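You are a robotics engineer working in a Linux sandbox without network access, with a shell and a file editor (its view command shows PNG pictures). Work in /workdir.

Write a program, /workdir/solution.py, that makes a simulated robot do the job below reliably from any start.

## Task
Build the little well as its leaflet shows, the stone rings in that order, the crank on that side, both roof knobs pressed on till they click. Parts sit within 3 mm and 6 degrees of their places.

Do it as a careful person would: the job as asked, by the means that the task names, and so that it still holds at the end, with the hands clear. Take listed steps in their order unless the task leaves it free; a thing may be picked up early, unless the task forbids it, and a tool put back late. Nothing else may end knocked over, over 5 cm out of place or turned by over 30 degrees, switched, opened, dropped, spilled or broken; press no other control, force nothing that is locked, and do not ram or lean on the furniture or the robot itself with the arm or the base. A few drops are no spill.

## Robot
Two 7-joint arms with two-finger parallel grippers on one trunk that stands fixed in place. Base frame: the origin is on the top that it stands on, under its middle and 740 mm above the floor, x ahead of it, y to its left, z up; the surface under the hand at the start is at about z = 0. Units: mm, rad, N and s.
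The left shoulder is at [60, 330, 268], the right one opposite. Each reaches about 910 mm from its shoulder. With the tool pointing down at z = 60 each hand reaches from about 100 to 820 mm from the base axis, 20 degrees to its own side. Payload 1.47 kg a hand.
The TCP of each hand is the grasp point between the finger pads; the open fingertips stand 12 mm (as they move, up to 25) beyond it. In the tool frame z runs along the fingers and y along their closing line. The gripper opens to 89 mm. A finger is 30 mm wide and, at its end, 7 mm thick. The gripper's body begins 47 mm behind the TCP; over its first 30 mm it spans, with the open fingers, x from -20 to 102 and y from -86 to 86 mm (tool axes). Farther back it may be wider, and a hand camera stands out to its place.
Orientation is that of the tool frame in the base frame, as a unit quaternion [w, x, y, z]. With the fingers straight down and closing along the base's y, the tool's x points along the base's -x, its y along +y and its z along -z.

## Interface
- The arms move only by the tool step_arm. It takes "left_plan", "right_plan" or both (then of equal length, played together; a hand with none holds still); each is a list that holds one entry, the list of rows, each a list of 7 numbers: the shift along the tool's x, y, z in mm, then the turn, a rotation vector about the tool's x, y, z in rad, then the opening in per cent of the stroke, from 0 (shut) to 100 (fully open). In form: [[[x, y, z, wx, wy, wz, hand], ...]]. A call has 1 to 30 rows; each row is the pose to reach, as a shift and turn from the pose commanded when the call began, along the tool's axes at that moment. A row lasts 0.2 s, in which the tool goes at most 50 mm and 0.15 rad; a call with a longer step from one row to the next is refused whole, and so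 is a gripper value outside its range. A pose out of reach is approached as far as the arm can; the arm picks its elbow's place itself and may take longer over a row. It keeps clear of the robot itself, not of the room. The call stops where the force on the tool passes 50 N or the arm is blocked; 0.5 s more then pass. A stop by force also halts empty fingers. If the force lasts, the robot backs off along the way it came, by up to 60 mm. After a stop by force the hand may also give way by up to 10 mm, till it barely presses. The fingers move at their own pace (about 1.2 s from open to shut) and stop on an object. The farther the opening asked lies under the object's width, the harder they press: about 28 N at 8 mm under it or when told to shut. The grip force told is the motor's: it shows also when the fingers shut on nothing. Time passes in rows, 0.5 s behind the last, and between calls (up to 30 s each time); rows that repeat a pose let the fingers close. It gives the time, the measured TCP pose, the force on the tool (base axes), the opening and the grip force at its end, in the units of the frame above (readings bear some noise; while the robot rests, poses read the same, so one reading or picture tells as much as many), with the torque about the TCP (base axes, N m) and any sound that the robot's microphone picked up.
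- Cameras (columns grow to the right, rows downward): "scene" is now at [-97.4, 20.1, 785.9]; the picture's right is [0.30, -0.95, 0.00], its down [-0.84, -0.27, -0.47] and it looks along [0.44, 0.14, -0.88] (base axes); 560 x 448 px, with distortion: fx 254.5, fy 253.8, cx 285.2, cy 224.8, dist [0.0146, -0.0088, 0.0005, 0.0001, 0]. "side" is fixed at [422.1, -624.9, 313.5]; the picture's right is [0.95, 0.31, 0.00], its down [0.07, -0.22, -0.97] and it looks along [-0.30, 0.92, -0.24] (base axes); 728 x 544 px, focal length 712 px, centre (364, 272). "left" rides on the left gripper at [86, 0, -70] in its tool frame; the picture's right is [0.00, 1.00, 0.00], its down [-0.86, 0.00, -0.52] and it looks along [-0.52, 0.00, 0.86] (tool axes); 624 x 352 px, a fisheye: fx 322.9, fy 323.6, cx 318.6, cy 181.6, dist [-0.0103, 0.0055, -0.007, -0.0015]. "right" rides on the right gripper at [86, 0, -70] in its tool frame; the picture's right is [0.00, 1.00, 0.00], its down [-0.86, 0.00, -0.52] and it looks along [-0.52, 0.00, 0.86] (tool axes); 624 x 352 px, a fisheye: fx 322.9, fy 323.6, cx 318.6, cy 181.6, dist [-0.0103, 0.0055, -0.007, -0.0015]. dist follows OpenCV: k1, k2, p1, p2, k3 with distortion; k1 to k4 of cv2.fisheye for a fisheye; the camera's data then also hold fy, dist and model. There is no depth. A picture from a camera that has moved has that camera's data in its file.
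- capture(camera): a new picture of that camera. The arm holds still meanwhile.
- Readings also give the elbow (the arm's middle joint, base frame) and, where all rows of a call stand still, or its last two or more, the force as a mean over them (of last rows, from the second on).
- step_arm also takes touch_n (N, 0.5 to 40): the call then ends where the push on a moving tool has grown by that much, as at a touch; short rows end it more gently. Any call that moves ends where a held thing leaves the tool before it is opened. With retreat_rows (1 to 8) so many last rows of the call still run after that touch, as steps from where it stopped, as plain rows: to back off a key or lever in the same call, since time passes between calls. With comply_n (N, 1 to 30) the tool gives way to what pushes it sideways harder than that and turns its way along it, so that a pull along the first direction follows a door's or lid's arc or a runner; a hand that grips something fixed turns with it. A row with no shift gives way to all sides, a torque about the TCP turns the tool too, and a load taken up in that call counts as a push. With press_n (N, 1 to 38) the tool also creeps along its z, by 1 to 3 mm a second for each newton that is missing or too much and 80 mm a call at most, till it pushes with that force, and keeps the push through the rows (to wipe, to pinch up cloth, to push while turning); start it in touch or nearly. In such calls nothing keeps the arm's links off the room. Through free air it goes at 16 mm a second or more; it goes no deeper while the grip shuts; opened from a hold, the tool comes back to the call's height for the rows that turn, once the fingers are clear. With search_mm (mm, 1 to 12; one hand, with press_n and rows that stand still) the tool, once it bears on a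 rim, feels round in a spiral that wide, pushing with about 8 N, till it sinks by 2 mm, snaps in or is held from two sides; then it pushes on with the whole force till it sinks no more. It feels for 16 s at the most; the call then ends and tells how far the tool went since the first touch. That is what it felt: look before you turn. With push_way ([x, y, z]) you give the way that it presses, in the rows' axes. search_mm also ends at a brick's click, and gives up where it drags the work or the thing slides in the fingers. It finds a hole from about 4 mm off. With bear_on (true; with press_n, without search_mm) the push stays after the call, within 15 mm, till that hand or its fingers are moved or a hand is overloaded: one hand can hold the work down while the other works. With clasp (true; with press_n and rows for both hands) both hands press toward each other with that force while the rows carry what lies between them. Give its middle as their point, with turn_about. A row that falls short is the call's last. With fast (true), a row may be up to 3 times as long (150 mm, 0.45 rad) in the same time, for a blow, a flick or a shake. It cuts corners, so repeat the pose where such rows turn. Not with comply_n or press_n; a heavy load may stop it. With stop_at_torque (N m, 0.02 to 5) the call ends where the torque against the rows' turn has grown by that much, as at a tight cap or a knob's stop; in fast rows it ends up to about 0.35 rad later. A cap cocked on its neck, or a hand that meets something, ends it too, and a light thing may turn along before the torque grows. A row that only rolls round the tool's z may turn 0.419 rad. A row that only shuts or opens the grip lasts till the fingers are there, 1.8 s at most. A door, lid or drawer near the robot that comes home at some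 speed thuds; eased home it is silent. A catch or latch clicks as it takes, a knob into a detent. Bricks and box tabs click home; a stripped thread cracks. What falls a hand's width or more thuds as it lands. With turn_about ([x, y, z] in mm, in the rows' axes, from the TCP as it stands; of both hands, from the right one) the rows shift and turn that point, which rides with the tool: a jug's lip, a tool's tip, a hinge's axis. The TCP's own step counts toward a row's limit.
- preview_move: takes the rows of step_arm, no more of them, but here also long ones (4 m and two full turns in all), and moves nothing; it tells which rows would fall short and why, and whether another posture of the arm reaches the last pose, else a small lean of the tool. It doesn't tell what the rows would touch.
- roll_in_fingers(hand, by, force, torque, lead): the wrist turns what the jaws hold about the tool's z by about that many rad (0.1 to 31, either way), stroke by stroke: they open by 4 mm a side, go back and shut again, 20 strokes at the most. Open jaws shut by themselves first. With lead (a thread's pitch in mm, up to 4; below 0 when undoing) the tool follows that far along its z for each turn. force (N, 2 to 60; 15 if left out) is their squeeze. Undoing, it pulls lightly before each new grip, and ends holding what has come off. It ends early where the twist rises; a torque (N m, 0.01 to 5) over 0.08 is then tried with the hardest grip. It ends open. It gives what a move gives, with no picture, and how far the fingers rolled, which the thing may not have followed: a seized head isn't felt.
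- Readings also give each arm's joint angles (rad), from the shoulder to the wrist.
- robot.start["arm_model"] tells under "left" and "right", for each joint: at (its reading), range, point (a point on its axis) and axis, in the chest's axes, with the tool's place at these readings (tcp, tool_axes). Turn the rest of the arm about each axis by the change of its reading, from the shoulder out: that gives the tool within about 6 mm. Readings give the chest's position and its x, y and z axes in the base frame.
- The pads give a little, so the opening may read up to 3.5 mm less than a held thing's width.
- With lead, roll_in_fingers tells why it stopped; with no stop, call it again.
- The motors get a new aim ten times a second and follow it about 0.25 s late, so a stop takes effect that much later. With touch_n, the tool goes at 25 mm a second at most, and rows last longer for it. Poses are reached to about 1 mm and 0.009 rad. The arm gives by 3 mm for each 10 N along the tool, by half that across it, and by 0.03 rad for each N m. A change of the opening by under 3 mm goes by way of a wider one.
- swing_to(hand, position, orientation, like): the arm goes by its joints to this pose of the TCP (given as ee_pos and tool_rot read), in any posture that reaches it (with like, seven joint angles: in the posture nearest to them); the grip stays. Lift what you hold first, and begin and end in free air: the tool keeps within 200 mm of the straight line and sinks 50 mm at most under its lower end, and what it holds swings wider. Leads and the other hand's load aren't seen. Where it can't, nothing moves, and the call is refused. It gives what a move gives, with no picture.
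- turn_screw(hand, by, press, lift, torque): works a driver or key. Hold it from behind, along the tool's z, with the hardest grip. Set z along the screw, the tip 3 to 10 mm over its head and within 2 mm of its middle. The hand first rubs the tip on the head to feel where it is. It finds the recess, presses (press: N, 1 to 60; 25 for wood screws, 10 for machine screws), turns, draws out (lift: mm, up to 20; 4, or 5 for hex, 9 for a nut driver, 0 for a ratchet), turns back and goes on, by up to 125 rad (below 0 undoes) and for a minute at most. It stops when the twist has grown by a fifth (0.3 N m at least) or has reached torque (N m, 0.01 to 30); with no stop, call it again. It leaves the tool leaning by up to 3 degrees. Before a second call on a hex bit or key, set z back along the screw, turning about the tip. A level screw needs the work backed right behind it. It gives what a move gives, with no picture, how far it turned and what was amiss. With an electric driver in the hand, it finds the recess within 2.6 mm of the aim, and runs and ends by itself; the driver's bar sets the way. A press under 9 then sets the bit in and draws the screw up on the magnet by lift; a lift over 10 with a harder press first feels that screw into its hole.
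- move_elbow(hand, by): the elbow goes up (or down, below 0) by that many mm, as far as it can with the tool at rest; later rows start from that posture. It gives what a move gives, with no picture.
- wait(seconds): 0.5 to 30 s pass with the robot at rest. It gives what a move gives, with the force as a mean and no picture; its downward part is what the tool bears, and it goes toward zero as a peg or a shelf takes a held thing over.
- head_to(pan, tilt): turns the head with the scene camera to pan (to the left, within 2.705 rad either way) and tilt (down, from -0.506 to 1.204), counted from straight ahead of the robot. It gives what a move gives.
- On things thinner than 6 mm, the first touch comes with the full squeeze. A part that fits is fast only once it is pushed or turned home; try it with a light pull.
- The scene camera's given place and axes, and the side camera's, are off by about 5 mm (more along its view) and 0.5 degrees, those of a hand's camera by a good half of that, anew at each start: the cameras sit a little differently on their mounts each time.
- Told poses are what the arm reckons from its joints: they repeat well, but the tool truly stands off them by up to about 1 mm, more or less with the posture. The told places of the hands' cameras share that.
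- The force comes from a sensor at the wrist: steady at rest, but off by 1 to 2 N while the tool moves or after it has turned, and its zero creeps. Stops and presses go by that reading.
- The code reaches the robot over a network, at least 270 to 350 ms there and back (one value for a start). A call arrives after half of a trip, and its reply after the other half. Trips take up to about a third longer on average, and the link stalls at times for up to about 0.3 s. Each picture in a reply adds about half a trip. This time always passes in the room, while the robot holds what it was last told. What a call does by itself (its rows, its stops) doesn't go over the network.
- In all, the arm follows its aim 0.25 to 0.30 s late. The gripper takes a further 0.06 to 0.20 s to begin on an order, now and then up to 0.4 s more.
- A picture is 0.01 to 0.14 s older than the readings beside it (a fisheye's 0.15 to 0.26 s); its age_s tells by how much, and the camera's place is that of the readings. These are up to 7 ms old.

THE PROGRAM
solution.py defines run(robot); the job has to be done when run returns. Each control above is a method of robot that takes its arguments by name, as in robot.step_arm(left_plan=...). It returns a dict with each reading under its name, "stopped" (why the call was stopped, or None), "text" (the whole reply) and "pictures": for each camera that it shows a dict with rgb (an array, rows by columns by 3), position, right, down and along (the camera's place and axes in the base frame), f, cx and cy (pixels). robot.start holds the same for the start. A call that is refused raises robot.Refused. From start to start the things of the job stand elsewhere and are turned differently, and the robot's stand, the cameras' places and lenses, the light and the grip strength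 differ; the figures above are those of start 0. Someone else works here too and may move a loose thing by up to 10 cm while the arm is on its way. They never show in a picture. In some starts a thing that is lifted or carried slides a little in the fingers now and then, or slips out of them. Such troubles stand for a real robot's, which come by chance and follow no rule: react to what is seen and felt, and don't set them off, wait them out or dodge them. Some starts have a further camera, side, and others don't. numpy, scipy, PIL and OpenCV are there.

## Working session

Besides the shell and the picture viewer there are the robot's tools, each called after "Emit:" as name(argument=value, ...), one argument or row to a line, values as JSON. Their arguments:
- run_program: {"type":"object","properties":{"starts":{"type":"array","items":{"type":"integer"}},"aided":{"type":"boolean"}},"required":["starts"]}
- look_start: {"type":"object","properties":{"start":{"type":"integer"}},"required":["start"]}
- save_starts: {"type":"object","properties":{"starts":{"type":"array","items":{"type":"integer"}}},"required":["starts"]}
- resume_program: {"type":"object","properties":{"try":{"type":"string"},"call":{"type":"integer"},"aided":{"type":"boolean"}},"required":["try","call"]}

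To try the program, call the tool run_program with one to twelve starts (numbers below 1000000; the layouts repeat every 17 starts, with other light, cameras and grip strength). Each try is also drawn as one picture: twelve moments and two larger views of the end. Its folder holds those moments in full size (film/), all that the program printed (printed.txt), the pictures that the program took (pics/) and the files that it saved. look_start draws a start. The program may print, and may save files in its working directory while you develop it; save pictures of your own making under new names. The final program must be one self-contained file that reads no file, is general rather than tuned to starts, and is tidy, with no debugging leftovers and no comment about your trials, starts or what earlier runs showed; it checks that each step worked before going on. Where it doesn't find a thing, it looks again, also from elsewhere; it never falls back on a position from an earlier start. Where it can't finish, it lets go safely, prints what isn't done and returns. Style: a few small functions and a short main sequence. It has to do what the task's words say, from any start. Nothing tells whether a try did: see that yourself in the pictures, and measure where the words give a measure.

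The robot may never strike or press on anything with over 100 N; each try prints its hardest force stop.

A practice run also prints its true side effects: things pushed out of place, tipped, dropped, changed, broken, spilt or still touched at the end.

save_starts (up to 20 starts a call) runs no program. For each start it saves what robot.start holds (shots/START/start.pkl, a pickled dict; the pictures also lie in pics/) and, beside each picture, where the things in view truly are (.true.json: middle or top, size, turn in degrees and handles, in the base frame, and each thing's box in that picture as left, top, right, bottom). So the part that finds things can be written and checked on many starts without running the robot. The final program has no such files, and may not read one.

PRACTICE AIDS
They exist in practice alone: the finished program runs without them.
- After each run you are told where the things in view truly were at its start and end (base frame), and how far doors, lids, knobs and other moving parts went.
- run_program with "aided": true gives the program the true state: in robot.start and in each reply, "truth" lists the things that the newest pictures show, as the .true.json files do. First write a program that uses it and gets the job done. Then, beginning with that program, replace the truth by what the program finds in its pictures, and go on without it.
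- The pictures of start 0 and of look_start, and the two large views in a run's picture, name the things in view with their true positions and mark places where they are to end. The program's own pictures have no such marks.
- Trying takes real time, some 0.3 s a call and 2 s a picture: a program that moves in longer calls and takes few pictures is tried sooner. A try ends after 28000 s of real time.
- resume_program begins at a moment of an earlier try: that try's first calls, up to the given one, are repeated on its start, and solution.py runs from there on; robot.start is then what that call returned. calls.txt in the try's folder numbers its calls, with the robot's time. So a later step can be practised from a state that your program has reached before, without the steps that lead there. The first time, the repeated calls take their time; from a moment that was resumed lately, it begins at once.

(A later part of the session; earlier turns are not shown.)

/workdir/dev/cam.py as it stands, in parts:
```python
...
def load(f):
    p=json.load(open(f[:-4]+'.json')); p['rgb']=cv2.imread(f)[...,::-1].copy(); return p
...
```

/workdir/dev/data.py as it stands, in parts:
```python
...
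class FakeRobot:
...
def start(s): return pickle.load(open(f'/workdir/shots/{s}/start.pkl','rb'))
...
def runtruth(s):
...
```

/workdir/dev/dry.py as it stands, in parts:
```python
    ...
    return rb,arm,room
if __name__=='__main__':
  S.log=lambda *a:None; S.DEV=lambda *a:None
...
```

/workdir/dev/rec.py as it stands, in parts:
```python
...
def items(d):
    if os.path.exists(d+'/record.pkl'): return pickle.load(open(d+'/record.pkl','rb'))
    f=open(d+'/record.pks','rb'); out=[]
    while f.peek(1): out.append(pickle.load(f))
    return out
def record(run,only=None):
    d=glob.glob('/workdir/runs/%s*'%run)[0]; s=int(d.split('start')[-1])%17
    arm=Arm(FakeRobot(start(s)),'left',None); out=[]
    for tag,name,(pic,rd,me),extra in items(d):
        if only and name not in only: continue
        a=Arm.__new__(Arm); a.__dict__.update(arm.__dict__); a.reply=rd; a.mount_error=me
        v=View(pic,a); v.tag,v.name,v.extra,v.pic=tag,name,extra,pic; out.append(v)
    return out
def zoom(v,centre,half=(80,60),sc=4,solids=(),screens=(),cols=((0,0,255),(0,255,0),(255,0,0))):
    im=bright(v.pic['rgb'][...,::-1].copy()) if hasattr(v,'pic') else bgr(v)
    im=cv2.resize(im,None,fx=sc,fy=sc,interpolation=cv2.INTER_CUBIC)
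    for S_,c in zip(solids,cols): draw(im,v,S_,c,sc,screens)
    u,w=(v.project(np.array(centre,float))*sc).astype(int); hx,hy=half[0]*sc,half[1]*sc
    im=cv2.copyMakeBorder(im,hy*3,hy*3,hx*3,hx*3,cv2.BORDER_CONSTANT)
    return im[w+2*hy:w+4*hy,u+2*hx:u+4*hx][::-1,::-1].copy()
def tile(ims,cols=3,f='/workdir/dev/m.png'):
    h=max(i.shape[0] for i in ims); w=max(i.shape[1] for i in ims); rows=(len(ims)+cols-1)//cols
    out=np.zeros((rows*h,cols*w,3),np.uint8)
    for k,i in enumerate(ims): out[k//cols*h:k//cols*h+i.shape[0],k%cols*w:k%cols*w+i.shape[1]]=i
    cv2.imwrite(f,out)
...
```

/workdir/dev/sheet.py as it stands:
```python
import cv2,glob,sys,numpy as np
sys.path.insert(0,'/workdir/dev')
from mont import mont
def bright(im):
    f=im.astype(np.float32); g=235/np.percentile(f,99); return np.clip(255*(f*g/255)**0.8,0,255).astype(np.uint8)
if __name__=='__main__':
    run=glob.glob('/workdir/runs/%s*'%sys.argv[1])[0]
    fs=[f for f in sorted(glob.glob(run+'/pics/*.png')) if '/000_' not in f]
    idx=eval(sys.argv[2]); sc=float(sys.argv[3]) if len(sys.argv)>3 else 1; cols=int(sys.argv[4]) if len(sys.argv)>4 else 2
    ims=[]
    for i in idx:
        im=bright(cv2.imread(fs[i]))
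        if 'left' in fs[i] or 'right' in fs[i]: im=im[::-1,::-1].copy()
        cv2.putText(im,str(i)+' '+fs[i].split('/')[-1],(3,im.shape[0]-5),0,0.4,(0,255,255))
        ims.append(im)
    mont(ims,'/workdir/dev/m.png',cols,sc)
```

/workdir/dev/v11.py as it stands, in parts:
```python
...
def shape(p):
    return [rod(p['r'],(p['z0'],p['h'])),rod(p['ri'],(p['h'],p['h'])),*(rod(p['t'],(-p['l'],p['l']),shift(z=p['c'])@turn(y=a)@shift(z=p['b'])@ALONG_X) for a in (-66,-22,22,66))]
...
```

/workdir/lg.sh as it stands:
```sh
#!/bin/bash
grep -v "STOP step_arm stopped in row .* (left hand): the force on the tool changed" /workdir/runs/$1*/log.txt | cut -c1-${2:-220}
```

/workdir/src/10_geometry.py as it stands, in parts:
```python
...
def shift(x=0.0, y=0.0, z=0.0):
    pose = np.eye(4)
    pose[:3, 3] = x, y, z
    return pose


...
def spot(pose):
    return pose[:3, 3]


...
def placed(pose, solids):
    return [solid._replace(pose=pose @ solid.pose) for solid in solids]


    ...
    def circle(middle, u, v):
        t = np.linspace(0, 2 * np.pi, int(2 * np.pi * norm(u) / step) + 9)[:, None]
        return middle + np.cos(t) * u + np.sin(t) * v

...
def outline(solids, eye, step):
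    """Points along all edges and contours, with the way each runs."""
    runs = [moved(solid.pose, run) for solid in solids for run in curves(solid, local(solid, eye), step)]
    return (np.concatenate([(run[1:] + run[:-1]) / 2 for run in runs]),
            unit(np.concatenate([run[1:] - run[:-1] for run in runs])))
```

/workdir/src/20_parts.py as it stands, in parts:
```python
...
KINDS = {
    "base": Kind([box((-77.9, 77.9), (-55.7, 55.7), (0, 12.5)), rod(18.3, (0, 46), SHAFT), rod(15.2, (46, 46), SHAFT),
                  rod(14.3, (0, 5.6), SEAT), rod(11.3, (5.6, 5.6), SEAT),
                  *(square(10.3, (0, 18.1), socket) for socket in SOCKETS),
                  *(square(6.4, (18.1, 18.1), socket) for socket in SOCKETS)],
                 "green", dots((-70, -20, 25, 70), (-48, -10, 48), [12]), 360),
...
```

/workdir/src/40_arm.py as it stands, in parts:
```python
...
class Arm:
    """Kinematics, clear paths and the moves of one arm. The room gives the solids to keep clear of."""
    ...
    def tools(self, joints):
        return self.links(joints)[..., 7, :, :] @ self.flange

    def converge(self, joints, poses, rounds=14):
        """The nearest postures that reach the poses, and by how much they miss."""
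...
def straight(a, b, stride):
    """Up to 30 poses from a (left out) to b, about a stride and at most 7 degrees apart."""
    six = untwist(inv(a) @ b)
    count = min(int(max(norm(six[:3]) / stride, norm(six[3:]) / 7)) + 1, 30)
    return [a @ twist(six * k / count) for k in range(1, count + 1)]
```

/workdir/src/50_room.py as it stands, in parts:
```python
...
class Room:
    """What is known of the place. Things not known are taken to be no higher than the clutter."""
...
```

```bash
cd /workdir; cat > dev/w2.py <<'P'
from rec import *
import pickle
out=[]
for d in sorted(glob.glob('/workdir/runs/022_*')):
    f=open(d+'/all.pks','rb'); R=[]
    while f.peek(1):
        pic,rd,me=pickle.load(f); R.append({k:v for k,v in rd.items() if k!='truth'})
    calls=[l.split() for l in open(d+'/calls.txt') if l[0].isdigit()]
    caps=[i for i,c in enumerate(calls) if c[3]=='capture']
    print(d,len(R),len(caps))
    for k in range(1,min(len(R),len(caps))):
        between=[c[3] for c in calls[caps[k-1]+1:caps[k]]]
        out.append((d[-2:],between,R[k-1],R[k]))
pickle.dump(out,open('/workdir/dev/pairs.pkl','wb'))
P
cd dev; python3 w2.py; cat > w3.py <<'P'
from rec import *
room=Room(); arm=Arm(FakeRobot(start(0)),'left',room)
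P=pickle.load(open('pairs.pkl','rb')); n=0
for s,b,r0,r1 in P:
    if s not in ('49','40'): continue
    if b and set(b)=={'step_arm'} and len(b)<=2:
        arm.reply=r0; j0,p0=arm.joints,arm.pose; arm.reply=r1; j1,p1=arm.joints,arm.pose
        if norm(spot(p1)-spot(p0))<100: continue
        j=j0[None]
        for p in straight(p0,p1,10): j,_=arm.converge(j,p[None],4)
        print(s,len(b),spot(p0),spot(p1)-spot(p0),'q0',j0[:5],'q1',j1[:5],'pred',j[0,:5])
P
python3 w3.py | cut -c1-230
```

```text
/workdir/runs/022_start34 126 126
/workdir/runs/022_start35 90 90
/workdir/runs/022_start37 63 63
/workdir/runs/022_start38 103 103
/workdir/runs/022_start39 18 18
/workdir/runs/022_start40 135 135
/workdir/runs/022_start41 95 95
/workdir/runs/022_start42 101 101
/workdir/runs/022_start44 96 96
/workdir/runs/022_start45 101 101
/workdir/runs/022_start48 105 105
/workdir/runs/022_start49 158 158
40 2 [181.2 133.2  92.1] [151.   39.7  -0.4] q0 [ 0.46 -0.8   0.7   3.01  0.64] q1 [-0.01 -0.33  0.57  2.77  0.3 ] pred [-0.02 -0.33  0.58  2.77  0.3 ]
40 2 [203.4 231.6 126.6] [  90.1 -156.8  -30.3] q0 [ 0.   -0.54  0.14  2.85  0.41] q1 [0.2  0.04 0.35 2.45 0.57] pred [0.17 0.04 0.37 2.45 0.57]
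40 2 [222.8 238.2  92. ] [  46.1 -174.9   -0.4] q0 [ 0.2  -1.    0.45  3.14  0.46] q1 [ 0.02 -0.29  0.91  2.67  0.37] pred [ 0.03 -0.29  0.9   2.67  0.37]
40 2 [222.  238.   91.8] [  46.  -174.6   -0.5] q0 [ 0.22 -1.01  0.43  3.15  0.44] q1 [ 0.09 -0.28  0.85  2.68  0.34] pred [ 0.07 -0.29  0.87  2.68  0.36]
40 2 [288.  228.4  99.2] [-122.   -45.8    0. ] q0 [-0.11 -0.46  0.7   2.78  0.13] q1 [ 0.31 -0.79  0.79  2.92  0.46] pred [ 0.31 -0.79  0.78  2.92  0.46]
40 2 [346.   97.8 203.4] [-155.5    1.8   -1.2] q0 [ 0.02 -0.39  0.62  2.43  0.25] q1 [ 0.33 -0.9   0.63  2.7   0.49] pred [ 0.34 -0.9   0.62  2.7   0.48]
40 2 [346.  200.3 206.2] [-155.2   -0.4   -1.4] q0 [-0.22 -0.65  0.42  2.65  0.59] q1 [ 0.   -1.45  0.31  2.97  0.59] pred [-0.   -1.45  0.31  2.97  0.59]
40 2 [335.2 148.5 210.3] [-155.1    0.8   -0.5] q0 [-0.14 -0.58  0.65  2.52  0.37] q1 [ 0.21 -1.16  0.59  2.77  0.53] pred [ 0.21 -1.16  0.59  2.78  0.54]
40 2 [334.8 148.2 139.1] [-155.6    0.8   -0.3] q0 [-0.21 -0.47  0.8   2.63  0.41] q1 [ 0.3  -1.08  0.73  2.94  0.65] pred [ 0.29 -1.08  0.74  2.93  0.65]
40 2 [347.  148.4 212.9] [-130.3    1.     0.5] q0 [-0.04 -0.5   0.55  2.49  0.28] q1 [ 0.21 -0.98  0.52  2.73  0.44] pred [ 0.21 -0.98  0.52  2.73  0.44]
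40 2 [346.4 148.1 176.5] [-131.1    0.9   -0.3] q0 [-0.07 -0.46  0.61  2.56  0.3 ] q1 [ 0.23 -0.96  0.58  2.82  0.49] pred [ 0.23 -0.96  0.58  2.82  0.49]
40 2 [347.4 148.4 234.6] [-155.9    1.    -0.5] q0 [-0.04 -0.52  0.53  2.44  0.27] q1 [ 0.23 -1.08  0.51  2.71  0.45] pred [ 0.24 -1.08  0.51  2.71  0.44]
40 2 [345.7 148.8 204.4] [-155.7    0.9   -0.1] q0 [-0.07 -0.51  0.58  2.51  0.31] q1 [ 0.26 -1.1   0.55  2.79  0.49] pred [ 0.26 -1.1   0.55  2.79  0.49]
40 2 [256.4 109.8 216.3] [  0.3 181.1   0.2] q0 [ 0.04 -0.79  0.67  2.59  0.48] q1 [-0.07 -1.06  0.21  2.82  0.18] pred [-0.08 -1.06  0.21  2.82  0.19]
40 2 [255.  111.8 215.4] [  1.7 180.5   0.6] q0 [ 0.06 -0.79  0.66  2.6   0.47] q1 [-0.06 -1.06  0.19  2.83  0.17] pred [-0.06 -1.06  0.2   2.83  0.18]
40 2 [253.6   5.9 217.1] [  0.7 180.2   0.2] q0 [ 0.1  -0.34  0.8   2.29  0.36] q1 [ 0.1  -0.77  0.39  2.64  0.32] pred [ 0.1  -0.77  0.39  2.64  0.32]
40 2 [250.5  14.6 219.4] [ -0.6 180.6   0.9] q0 [ 0.12 -0.37  0.76  2.31  0.37] q1 [ 0.1  -0.8   0.36  2.65  0.3 ] pred [ 0.11 -0.8   0.36  2.65  0.3 ]
49 2 [232.1 216.   92.1] [149.8 -40.9  -0.8] q0 [ 0.46 -0.83  0.18  3.11  0.17] q1 [ 0.31 -0.13  0.14  2.63  0.03] pred [ 0.3  -0.13  0.15  2.62  0.04]
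49 2 [215.9 156.5  91.9] [157.4  88.7   0.3] q0 [ 0.6  -0.67  0.31  3.02  0.27] q1 [ 0.24 -0.24  0.02  2.74  0.  ] pred [ 0.24 -0.24  0.03  2.74  0.01]
49 2 [248.9 277.5  85.7] [  89.7 -156.5    0.5] q0 [ 0.27 -0.87 -0.01  3.15 -0.  ] q1 [ 0.45 -0.15  0.19  2.66  0.06] pred [ 0.44 -0.15  0.21  2.66  0.06]
49 2 [245.  123.4  94.9] [ 91.8 155.9   0.3] q0 [ 0.64 -0.21  0.15  2.65  0.12] q1 [ 0.36 -0.2  -0.13  2.64 -0.12] pred [ 0.37 -0.2  -0.14  2.64 -0.13]
49 2 [183.8 189.4  93.1] [138.2 114.4  -0.1] q0 [ 0.6  -0.82  0.33  3.07  0.28] q1 [ 0.14 -0.42  0.01  2.86 -0.09] pred [ 0.13 -0.42  0.01  2.86 -0.09]
49 2 [305.5 237.2 203.7] [   0.7 -181.4   -1. ] q0 [ 0.22 -0.74  0.13  2.73  0.09] q1 [ 0.33 -0.35  0.48  2.43  0.18] pred [ 0.32 -0.35  0.49  2.42  0.18]
49 2 [216.3 251.  202.3] [180.8  -1.3   0.2] q0 [ 0.25 -1.2   0.18  2.91  0.16] q1 [ 0.12 -0.39  0.12  2.5   0.04] pred [ 0.09 -0.39  0.14  2.5   0.05]
49 2 [203.2 201.  209.3] [180.3  -1.9   1.4] q0 [ 0.31 -1.15  0.33  2.85  0.3 ] q1 [ 0.07 -0.41  0.29  2.48  0.13] pred [ 0.06 -0.41  0.31  2.48  0.13]
49 2 [204.9 198.9 211.4] [180.9   0.3  -0.4] q0 [ 0.3  -1.13  0.34  2.84  0.31] q1 [ 0.06 -0.4   0.3   2.47  0.13] pred [ 0.05 -0.4   0.31  2.46  0.14]
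49 2 [205.3 197.4 137.2] [180.5   0.6  -3. ] q0 [ 0.37 -1.05  0.39  3.02  0.39] q1 [ 0.03 -0.26  0.35  2.58  0.14] pred [ 0.02 -0.26  0.36  2.58  0.14]
```

```bash
cd /workdir/dev; cat > w4.py <<'P'
from rec import *
room=Room(); arm=Arm(FakeRobot(start(0)),'left',room); print(arm.limits.T)
j=np.array([[0.34,-0.74,-0.02,2.77,-0.02,1.11,-2.82]]); p0=arm.tools(j[0])
for p in straight(p0,shift(0,90,12)@p0,10): j,_=arm.converge(j,p[None],4)
print(j)
P=pickle.load(open('pairs.pkl','rb')); n=0
for s,b,r0,r1 in P:
    if b and set(b)=={'step_arm'}:
        arm.reply=r0; j0,p0=arm.joints,arm.pose; arm.reply=r1; j1,p1=arm.joints,arm.pose
        j=j0[None]
        for p in straight(p0,p1,10): j,_=arm.converge(j,p[None],4)
        n+=1
        sp=np.minimum(j[0]-arm.limits[:,0],arm.limits[:,1]-j[0])
        if abs(j[0]-j1).max()>0.05 or sp[[0,2,4,5,6]].min()<0.3: print(s,len(b),(spot(p1)-spot(p0)).round(),'q0',j0,'q1-pred',j1-j[0],'spare',sp.argmin(),'%.2f'%sp.min(), 'J7 %.2f'%j1[6])
print(n)
P
python3 w4.py | cut -c1-230
```

```text
[[-3.05 -2.02 -3.05 -0.05 -3.05 -1.66 -3.05]
 [ 3.05  2.06  3.05  3.16  3.05  3.11  3.05]]
[[ 0.2  -0.83 -0.21  2.77 -0.17  1.19 -3.03]]
34 2 [ -1.   1. -66.] q0 [ 0.72 -0.56  0.84  2.83  0.3   1.3   2.76] q1-pred [-0.  0.  0. -0.  0. -0. -0.] spare 6 0.15 J7 2.90
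34 1 [ 0. -0.  0.] q0 [ 0.55 -0.25  1.03  2.88  0.21  0.96  2.9 ] q1-pred [ 0.  0.  0. -0.  0.  0.  0.] spare 6 0.15 J7 2.90
34 2 [ -1.   0. -66.] q0 [ 0.34 -0.54  0.77  2.85  0.87  1.25 -2.7 ] q1-pred [ 0.02  0.01 -0.02  0.   -0.01 -0.    0.  ] spare 3 0.28 J7 -2.76
34 1 [0. 0. 0.] q0 [ 0.28 -0.18  0.9   2.88  0.91  0.88 -2.76] q1-pred [ 0. -0. -0.  0.  0.  0. -0.] spare 3 0.28 J7 -2.76
34 8 [-50. -42. -12.] q0 [ 0.12 -0.92  0.73  2.96  0.57  1.18 -0.58] q1-pred [ 0.14  0.1  -0.15  0.02 -0.13 -0.09  0.11] spare 3 0.19 J7 -0.29
35 8 [56. 32. 35.] q0 [-0.99 -0.02 -0.15  2.33  0.48  1.22  0.71] q1-pred [-0.06  0.    0.06 -0.   -0.01  0.    0.  ] spare 3 1.09 J7 0.81
35 2 [  0.   2. -65.] q0 [-0.51  0.12 -0.11  2.33  0.02  0.7  -1.73] q1-pred [-0.08 -0.    0.08  0.   -0.04 -0.    0.03] spare 3 0.81 J7 -1.72
35 2 [  0.   1. -66.] q0 [-0.37  0.18  0.05  2.24 -0.02  0.73  0.74] q1-pred [ 0.06 -0.   -0.06  0.    0.04 -0.   -0.03] spare 3 0.89 J7 0.72
37 2 [ -1.   0. -66.] q0 [ 0.47  0.04  0.58  2.44 -0.04  0.67 -1.54] q1-pred [ 0.07 -0.01 -0.07  0.    0.04 -0.   -0.03] spare 3 0.69 J7 -1.40
37 8 [-22.  87.  -7.] q0 [ 0.15 -0.55  0.59  2.85  0.53  0.92 -2.57] q1-pred [ 0.01  0.   -0.01  0.   -0.01 -0.    0.01] spare 3 0.09 J7 -2.76
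37 8 [-29. -26. -18.] q0 [ 0.13 -0.93  0.73  2.96  0.56  1.19 -0.57] q1-pred [ 0.16  0.1  -0.18  0.02 -0.16 -0.09  0.13] spare 3 0.16 J7 -0.34
37 2 [  0.  -0. -66.] q0 [-0.76 -0.52  0.53  2.88  0.07  1.25  2.74] q1-pred [ 0.01 -0.   -0.01  0.   -0.   -0.   -0.  ] spare 6 0.17 J7 2.88
38 2 [ -0.  -0. -66.] q0 [0.44 0.07 0.07 2.39 0.   0.69 1.84] q1-pred [ 0.06 -0.   -0.06  0.    0.03 -0.   -0.02] spare 3 0.74 J7 1.85
40 2 [  0.   0. -66.] q0 [ 0.65  0.11  0.3   2.35 -0.05  0.68 -0.84] q1-pred [ 0.1  -0.01 -0.09  0.    0.06 -0.   -0.04] spare 3 0.79 J7 -0.81
40 2 [ -1.  -2. -66.] q0 [0.96 0.17 0.56 2.26 0.01 0.84 0.73] q1-pred [ 0.06 -0.01 -0.06  0.    0.04 -0.   -0.03] spare 3 0.87 J7 0.78
41 3 [ -2.  -0. -55.] q0 [ 0.12 -0.92  0.72  2.96  0.56  1.18 -0.57] q1-pred [ 0.14  0.07 -0.18  0.02 -0.15 -0.07  0.11] spare 3 0.12 J7 -0.46
42 2 [  0.   1. -66.] q0 [0.42 0.04 0.3  2.39 0.01 0.85 0.18] q1-pred [ 0.09 -0.01 -0.09  0.    0.03 -0.   -0.03] spare 3 0.74 J7 0.21
44 8 [  1.  91. -12.] q0 [ 0.4  -0.5   0.13  2.92  0.09  0.72 -2.7 ] q1-pred [ 0.02 -0.   -0.02  0.   -0.02 -0.    0.01] spare 6 0.11 J7 -2.93
44 8 [ 0. 92. -6.] q0 [ 0.52 -0.49  0.    2.92 -0.01  0.72 -2.62] q1-pred [ 0.01 -0.   -0.01  0.   -0.01  0.    0.01] spare 3 0.15 J7 -2.86
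44 2 [  0.   1. -60.] q0 [ 0.51  0.05  0.12  2.4  -0.22  0.73 -1.26] q1-pred [ 0.07 -0.   -0.07  0.    0.03 -0.   -0.02] spare 3 0.77 J7 -0.94
45 2 [-156.  -90.  -29.] q0 [ 0.34 -0.32 -0.07  2.7  -0.04  0.77  2.4 ] q1-pred [ 0.01  0.   -0.   -0.   -0.01 -0.    0.01] spare 3 0.15 J7 2.80
49 8 [-47. -78.  -5.] q0 [ 0.46 -0.26  0.06  2.68  0.01  1.   -0.02] q1-pred [ 0.05  0.   -0.05 -0.   -0.01 -0.    0.01] spare 3 0.51 J7 0.17
49 2 [-59.  -8. -72.] q0 [-0.29 -0.67  0.15  2.71  0.11  1.1  -0.08] q1-pred [-0.07 -0.06  0.06 -0.01  0.07  0.06 -0.06] spare 3 0.18 J7 2.51
49 8 [ 1. 89. 12.] q0 [ 0.28 -0.57  0.34  2.64  0.2   1.05 -2.68] q1-pred [ 0.02  0.   -0.02  0.   -0.01 -0.    0.01] spare 6 0.17 J7 -2.87
49 8 [-1. 90. 12.] q0 [ 0.34 -0.74 -0.02  2.77 -0.02  1.11 -2.82] q1-pred [ 0.16 -0.03 -0.14 -0.01 -0.11  0.03  0.11] spare 6 0.02 J7 -2.92
623
```

```bash
cd /workdir/dev; cat > pl.py <<'P'
from data import *
def plan_img(things,title='',sc=0.8,c0=None):
    im=np.full((int(560*sc),int(640*sc),3),255,np.uint8)
    def px(p): return (int((600-p[1])*sc),int((520-p[0])*sc))
    cv2.circle(im,px((60,330)),int(64*sc),(0,0,0),1); cv2.circle(im,px((0,0)),int(47*sc),(0,0,0),1)
    for name,P in things:
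        sol=placed(P,KINDS[name].shape); p,_=outline(sol,np.array([0,0,1e4]),2)
        col={'post':(0,0,255),'block':(0,120,200),'base':(0,150,0)}.get(name,(200,0,0))
        for q in p:
            x,y=px(q)
            if 0<=x<im.shape[1] and 0<=y<im.shape[0]: im[y,x]=col
    cv2.putText(im,title,(5,15),0,0.5,(0,0,0))
    return im
if __name__=='__main__':
    from rec import tile
    ims=[]
    for s in [0,2,3,4,5,6,7,8,9,10,11,12,13,14,15,16]:
        T=runtruth(s); ims.append(plan_img([(k,P) for k in T for P in T[k] if k!='leaflet'],str(s),0.62))
    tile(ims,4)
P
python3 pl.py
```

```text
(no output)
```

View /workdir/dev/m.png

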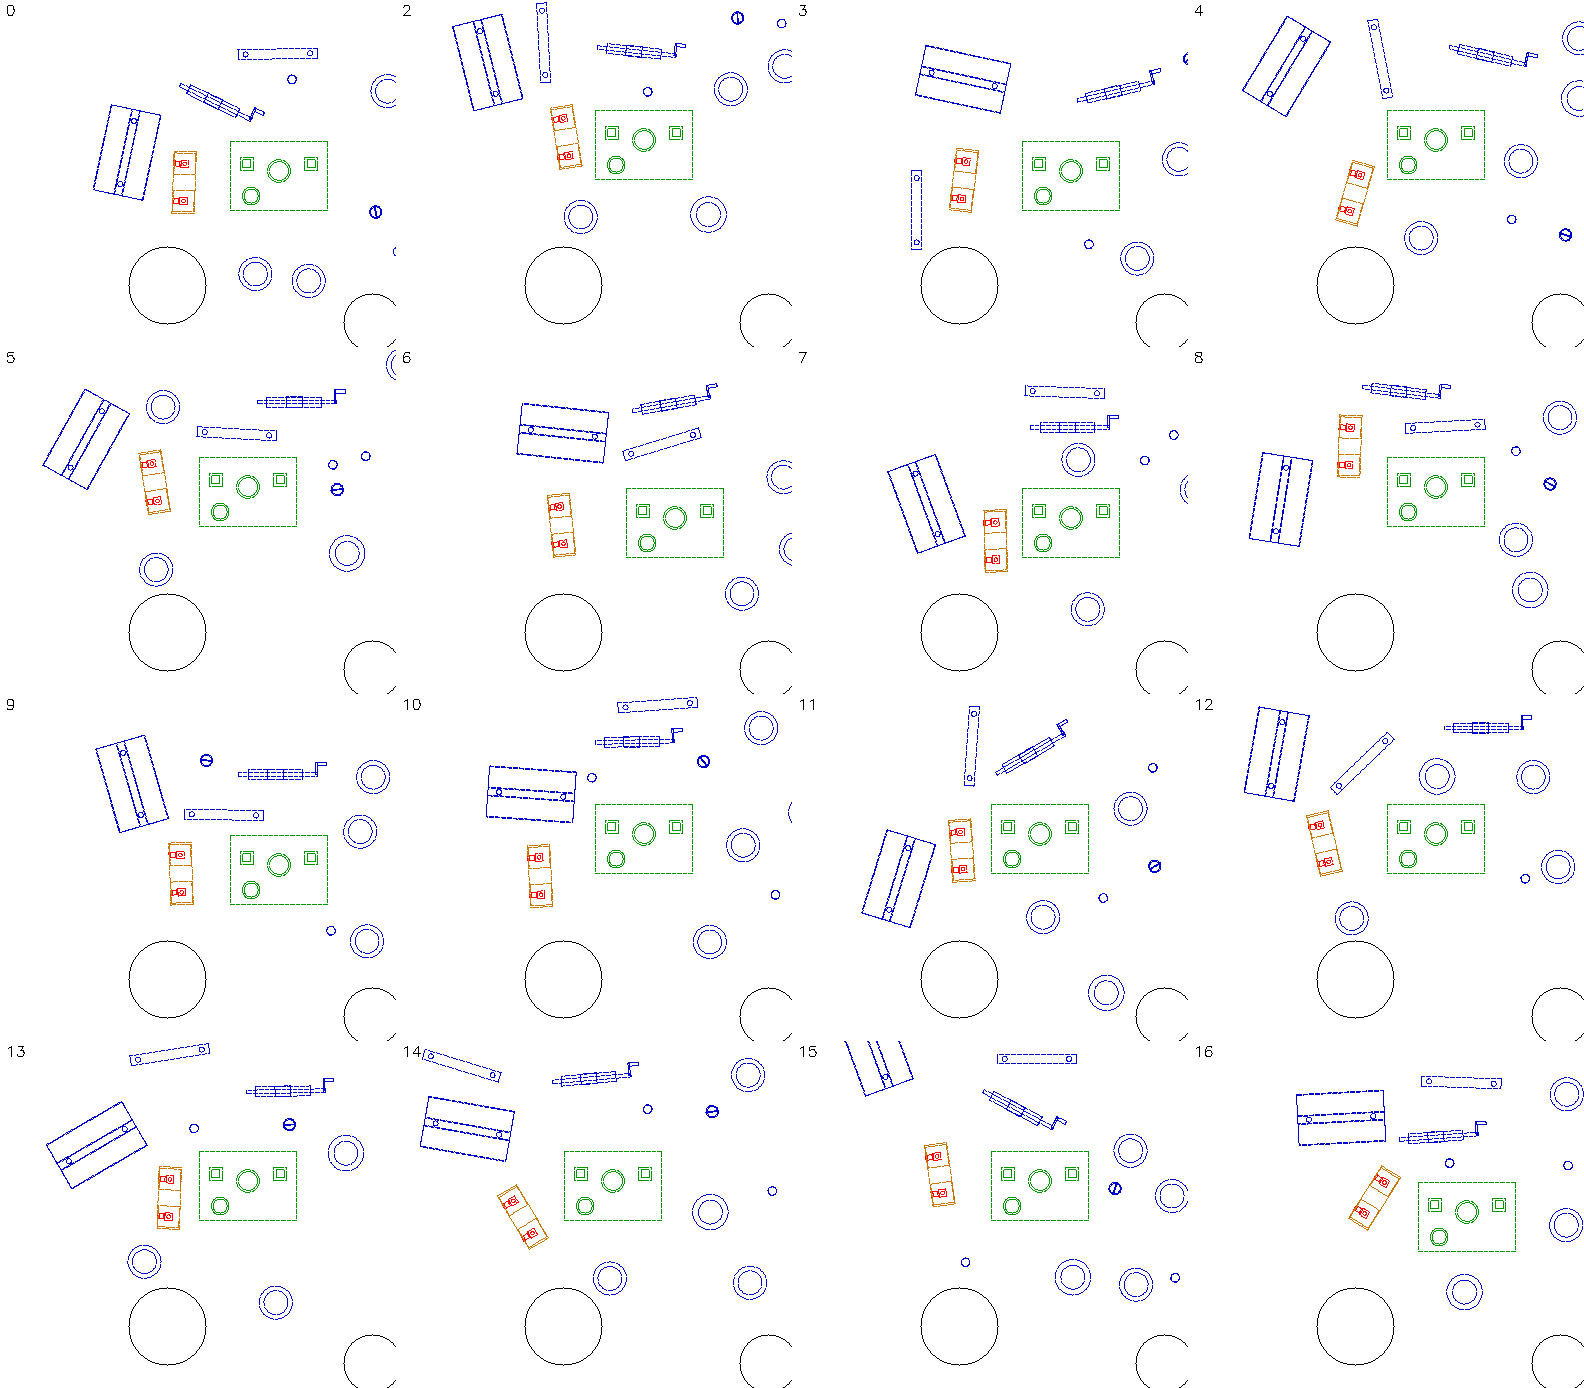

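```bash
cd /workdir; for s in 34 44 45 48; do echo "### $s"; ./lg.sh 022_start$s 170 | grep -B4 -A3 "left the tool\|slipped" | grep -v truth-mine | cut -c1-170 | head -24; done; cat > dev/w5.py <<'P'
from rec import *
for d in sorted(glob.glob('/workdir/runs/022_*')):
    f=open(d+'/all.pks','rb'); last={}; print(d[-7:])
    seen=[]
    while f.peek(1):
        pic,rd,me=pickle.load(f); T=rd['truth'] or []; T=T['things'] if isinstance(T,dict) else T
        for t in T:
            c=np.array(t['centre'])
            if not any(n==t['name'] and norm(c-x)<4 for n,x in seen):
                if c[2]<95 and norm(c-rd['left_ee_pos'])>70 and rd['clock']>60 and norm(c[:2]-seen[0][1][:2])>0 and c[2]<19+70*('post' in t['name']): print('   %.0f'%rd['clock'],t['name'],c,t['yaw'],t['tilt'],'tcp',np.array(rd['left_ee_pos']).round(), 'earlier',[x[:2].round() for n,x in seen if n==t['name'] and x[2]<90][:2])
                seen.append((t['name'],c))
print(sorted({n for n,_ in seen}))
P
cd dev; python3 w5.py | grep -v "earlier \[\]" | cut -c1-190 | awk 'NR<70'
```

```text
### 34
== STEP 1 cream ring clock 169.40 cpu 69.08 call 64
look cream ring 0.45 [-0.92  0.56  0.  ] other 0.45 1.08
between 0.42 1.00 [0.3  0.67 0.01] hold [-25.07  25.07  87.44]
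shut 53.60
  STOP swing_to stopped (left hand): the held thing left the tool; the commanded pose is now the measured one opening 0.00
TROUBLE the cream ring slipped out of the fingers 193.30 [167.8 164.  125.6]
find cream ring 0 0.00 None
find cream ring 1 0.41 [113.28 175.22   0.     0.     0.     0.  ]
look cream ring 0.32 [ 0.42 -0.51  0.  ] other 0.32 0.66
--
== STEP 6 post clock 417.00 cpu 95.55 call 208
look post 0.35 [ 0.22  0.43 -0.1 ] other 0.20 60.21
between 0.48 0.76 [ 0.9  -0.63 -0.45] hold [ -24.79   -0.41 -176.41]
shut 12.00
TROUBLE the post slipped out of the fingers 439.30 [256.1 197.  193.9]
  STOP step_arm stopped in row 1 (left hand): the held thing left the tool; the commanded pose is now the measured one opening 0.00
find post 0 0.00 None
find post 1 0.08 [276.3  276.01   0.     0.     0.   176.63]
find post 2 0.08 [282.97 265.95   0.     0.     0.    -6.71]
### 44
== STEP 2 grey ring clock 178.20 cpu 63.55 call 72
look grey ring 0.65 [-0.57 -0.09  0.  ] other 0.65 0.58
between 0.55 1.00 [0.14 0.05 0.01] hold [ -0.   0. -30.]
shut 53.10
  STOP step_arm stopped in row 5 (left hand): the held thing left the tool; the commanded pose is now the measured one opening 0.00
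TROUBLE the grey ring slipped out of the fingers 196.60 [274.9  37.4  95.5]
find grey ring 0 0.00 None
find grey ring 1 0.63 [276.18  38.28   0.     0.     0.     0.  ]
look grey ring 0.62 [-0.79  0.42  0.  ] other 0.62 0.89
### 45
== STEP 9 roof clock 559.70 cpu 137.04 call 292
look roof 0.46 [-0.48 -0.67 -0.42] other 0.46 1.14
between 0.48 0.91 [0.09 0.11 0.12] hold [ -33.98   -5.03 -159.87]
shut 14.00
TROUBLE the roof slipped out of the fingers 576.80 [222.7 426.3 129.6]
  STOP step_arm stopped in row 1 (left hand): the held thing left the tool; the commanded pose is now the measured one opening 0.00
find roof 0 0.00 None
find roof 1 0.54 [230.55 421.56   0.     0.     0.   165.65]
look roof 0.44 [ 0.06 -0.24 -0.01] other 0.44 0.27
### 48
== STEP 9 roof clock 531.80 cpu 94.44 call 300
look roof 0.62 [-0.31  0.84 -0.53] other 0.62 1.50
between 0.64 0.84 [ 0.29 -0.11  0.19] hold [ -0.     0.   -79.24]
shut 14.10
TROUBLE the roof slipped out of the fingers 548.70 [377.4 483.2 125.5]
  STOP step_arm stopped in row 1 (left hand): the held thing left the tool; the commanded pose is now the measured one opening 0.00
find roof 0 0.00 None
find roof 1 0.67 [380.19 484.82   0.     0.     0.    76.84]
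look roof 0.60 [-0.38 -0.3   0.01] other 0.60 0.49
start34
   128 grey stone ring [382.  29.   6.] 176.0 0 tcp [372. -27.  90.] earlier [array([373., -25.]), array([ 67., 102.])]
   205 cream stone ring [112. 177.   6.] 171.0 0 tcp [206. 166. 166.] earlier [array([ 77., 188.])]
   446 well post [144. 236.  12.] 121.0 90 tcp [273. 196. 208.] earlier [array([196., 310.]), array([256., 308.])]
start35
   199 grey stone ring [257. 380.   6.] 136.0 0 tcp [267. 330.  92.] earlier [array([269., 329.]), array([398., 460.])]
start37
start38
   248 red stone ring [332.  54.   6.] 117.0 0 tcp [361. -30.  23.] earlier [array([361., -31.])]
start39
start40
   144 cream stone ring [ 67. 108.   6.] 30.0 0 tcp [122.  41.  24.] earlier [array([122.,  42.])]
start41
start42
   650 roof knob [436.  37.   9.] -68.0 0 tcp [350.  71.  29.] earlier [array([380., -70.]), array([352.,  71.])]
start44
start45
   150 cream stone ring [ 83. 200.   6.] -56.0 0 tcp [158. 194.  27.] earlier [array([160., 195.])]
   587 well roof [231. 423.  18.] -14.0 0 tcp [261. 428. 206.] earlier [array([222., 428.])]
start48
start49
['burner cap', 'burner crown', 'cream stone ring', 'gas ring', 'grey stone ring', 'pan support', 'post block', 'red stone ring', 'roof knob', 'tie beam', 'toy pail', 'well base', 'well leafl
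```

```bash
cd /workdir/dev
cat > w6.py <<'P'
from rec import *
ims=[]
for s in (35,38,40,41,42,44,45,49):
    for v in record('022_start%d'%s,['pail']):
        if v.tag in('hover','between','measure') or (v.tag=='check' and len(ims)%4==3):
            T=v.arm.reply['truth']; T=T['things'] if isinstance(T,dict) else T
            t=[t for t in T if 'pail' in t['name']]
            if not t: continue
            ims.append(zoom(v,t[0]['centre'],(48,48),2))
tile(ims,8)
P
python3 w6.py
```

```text
(no output)
```

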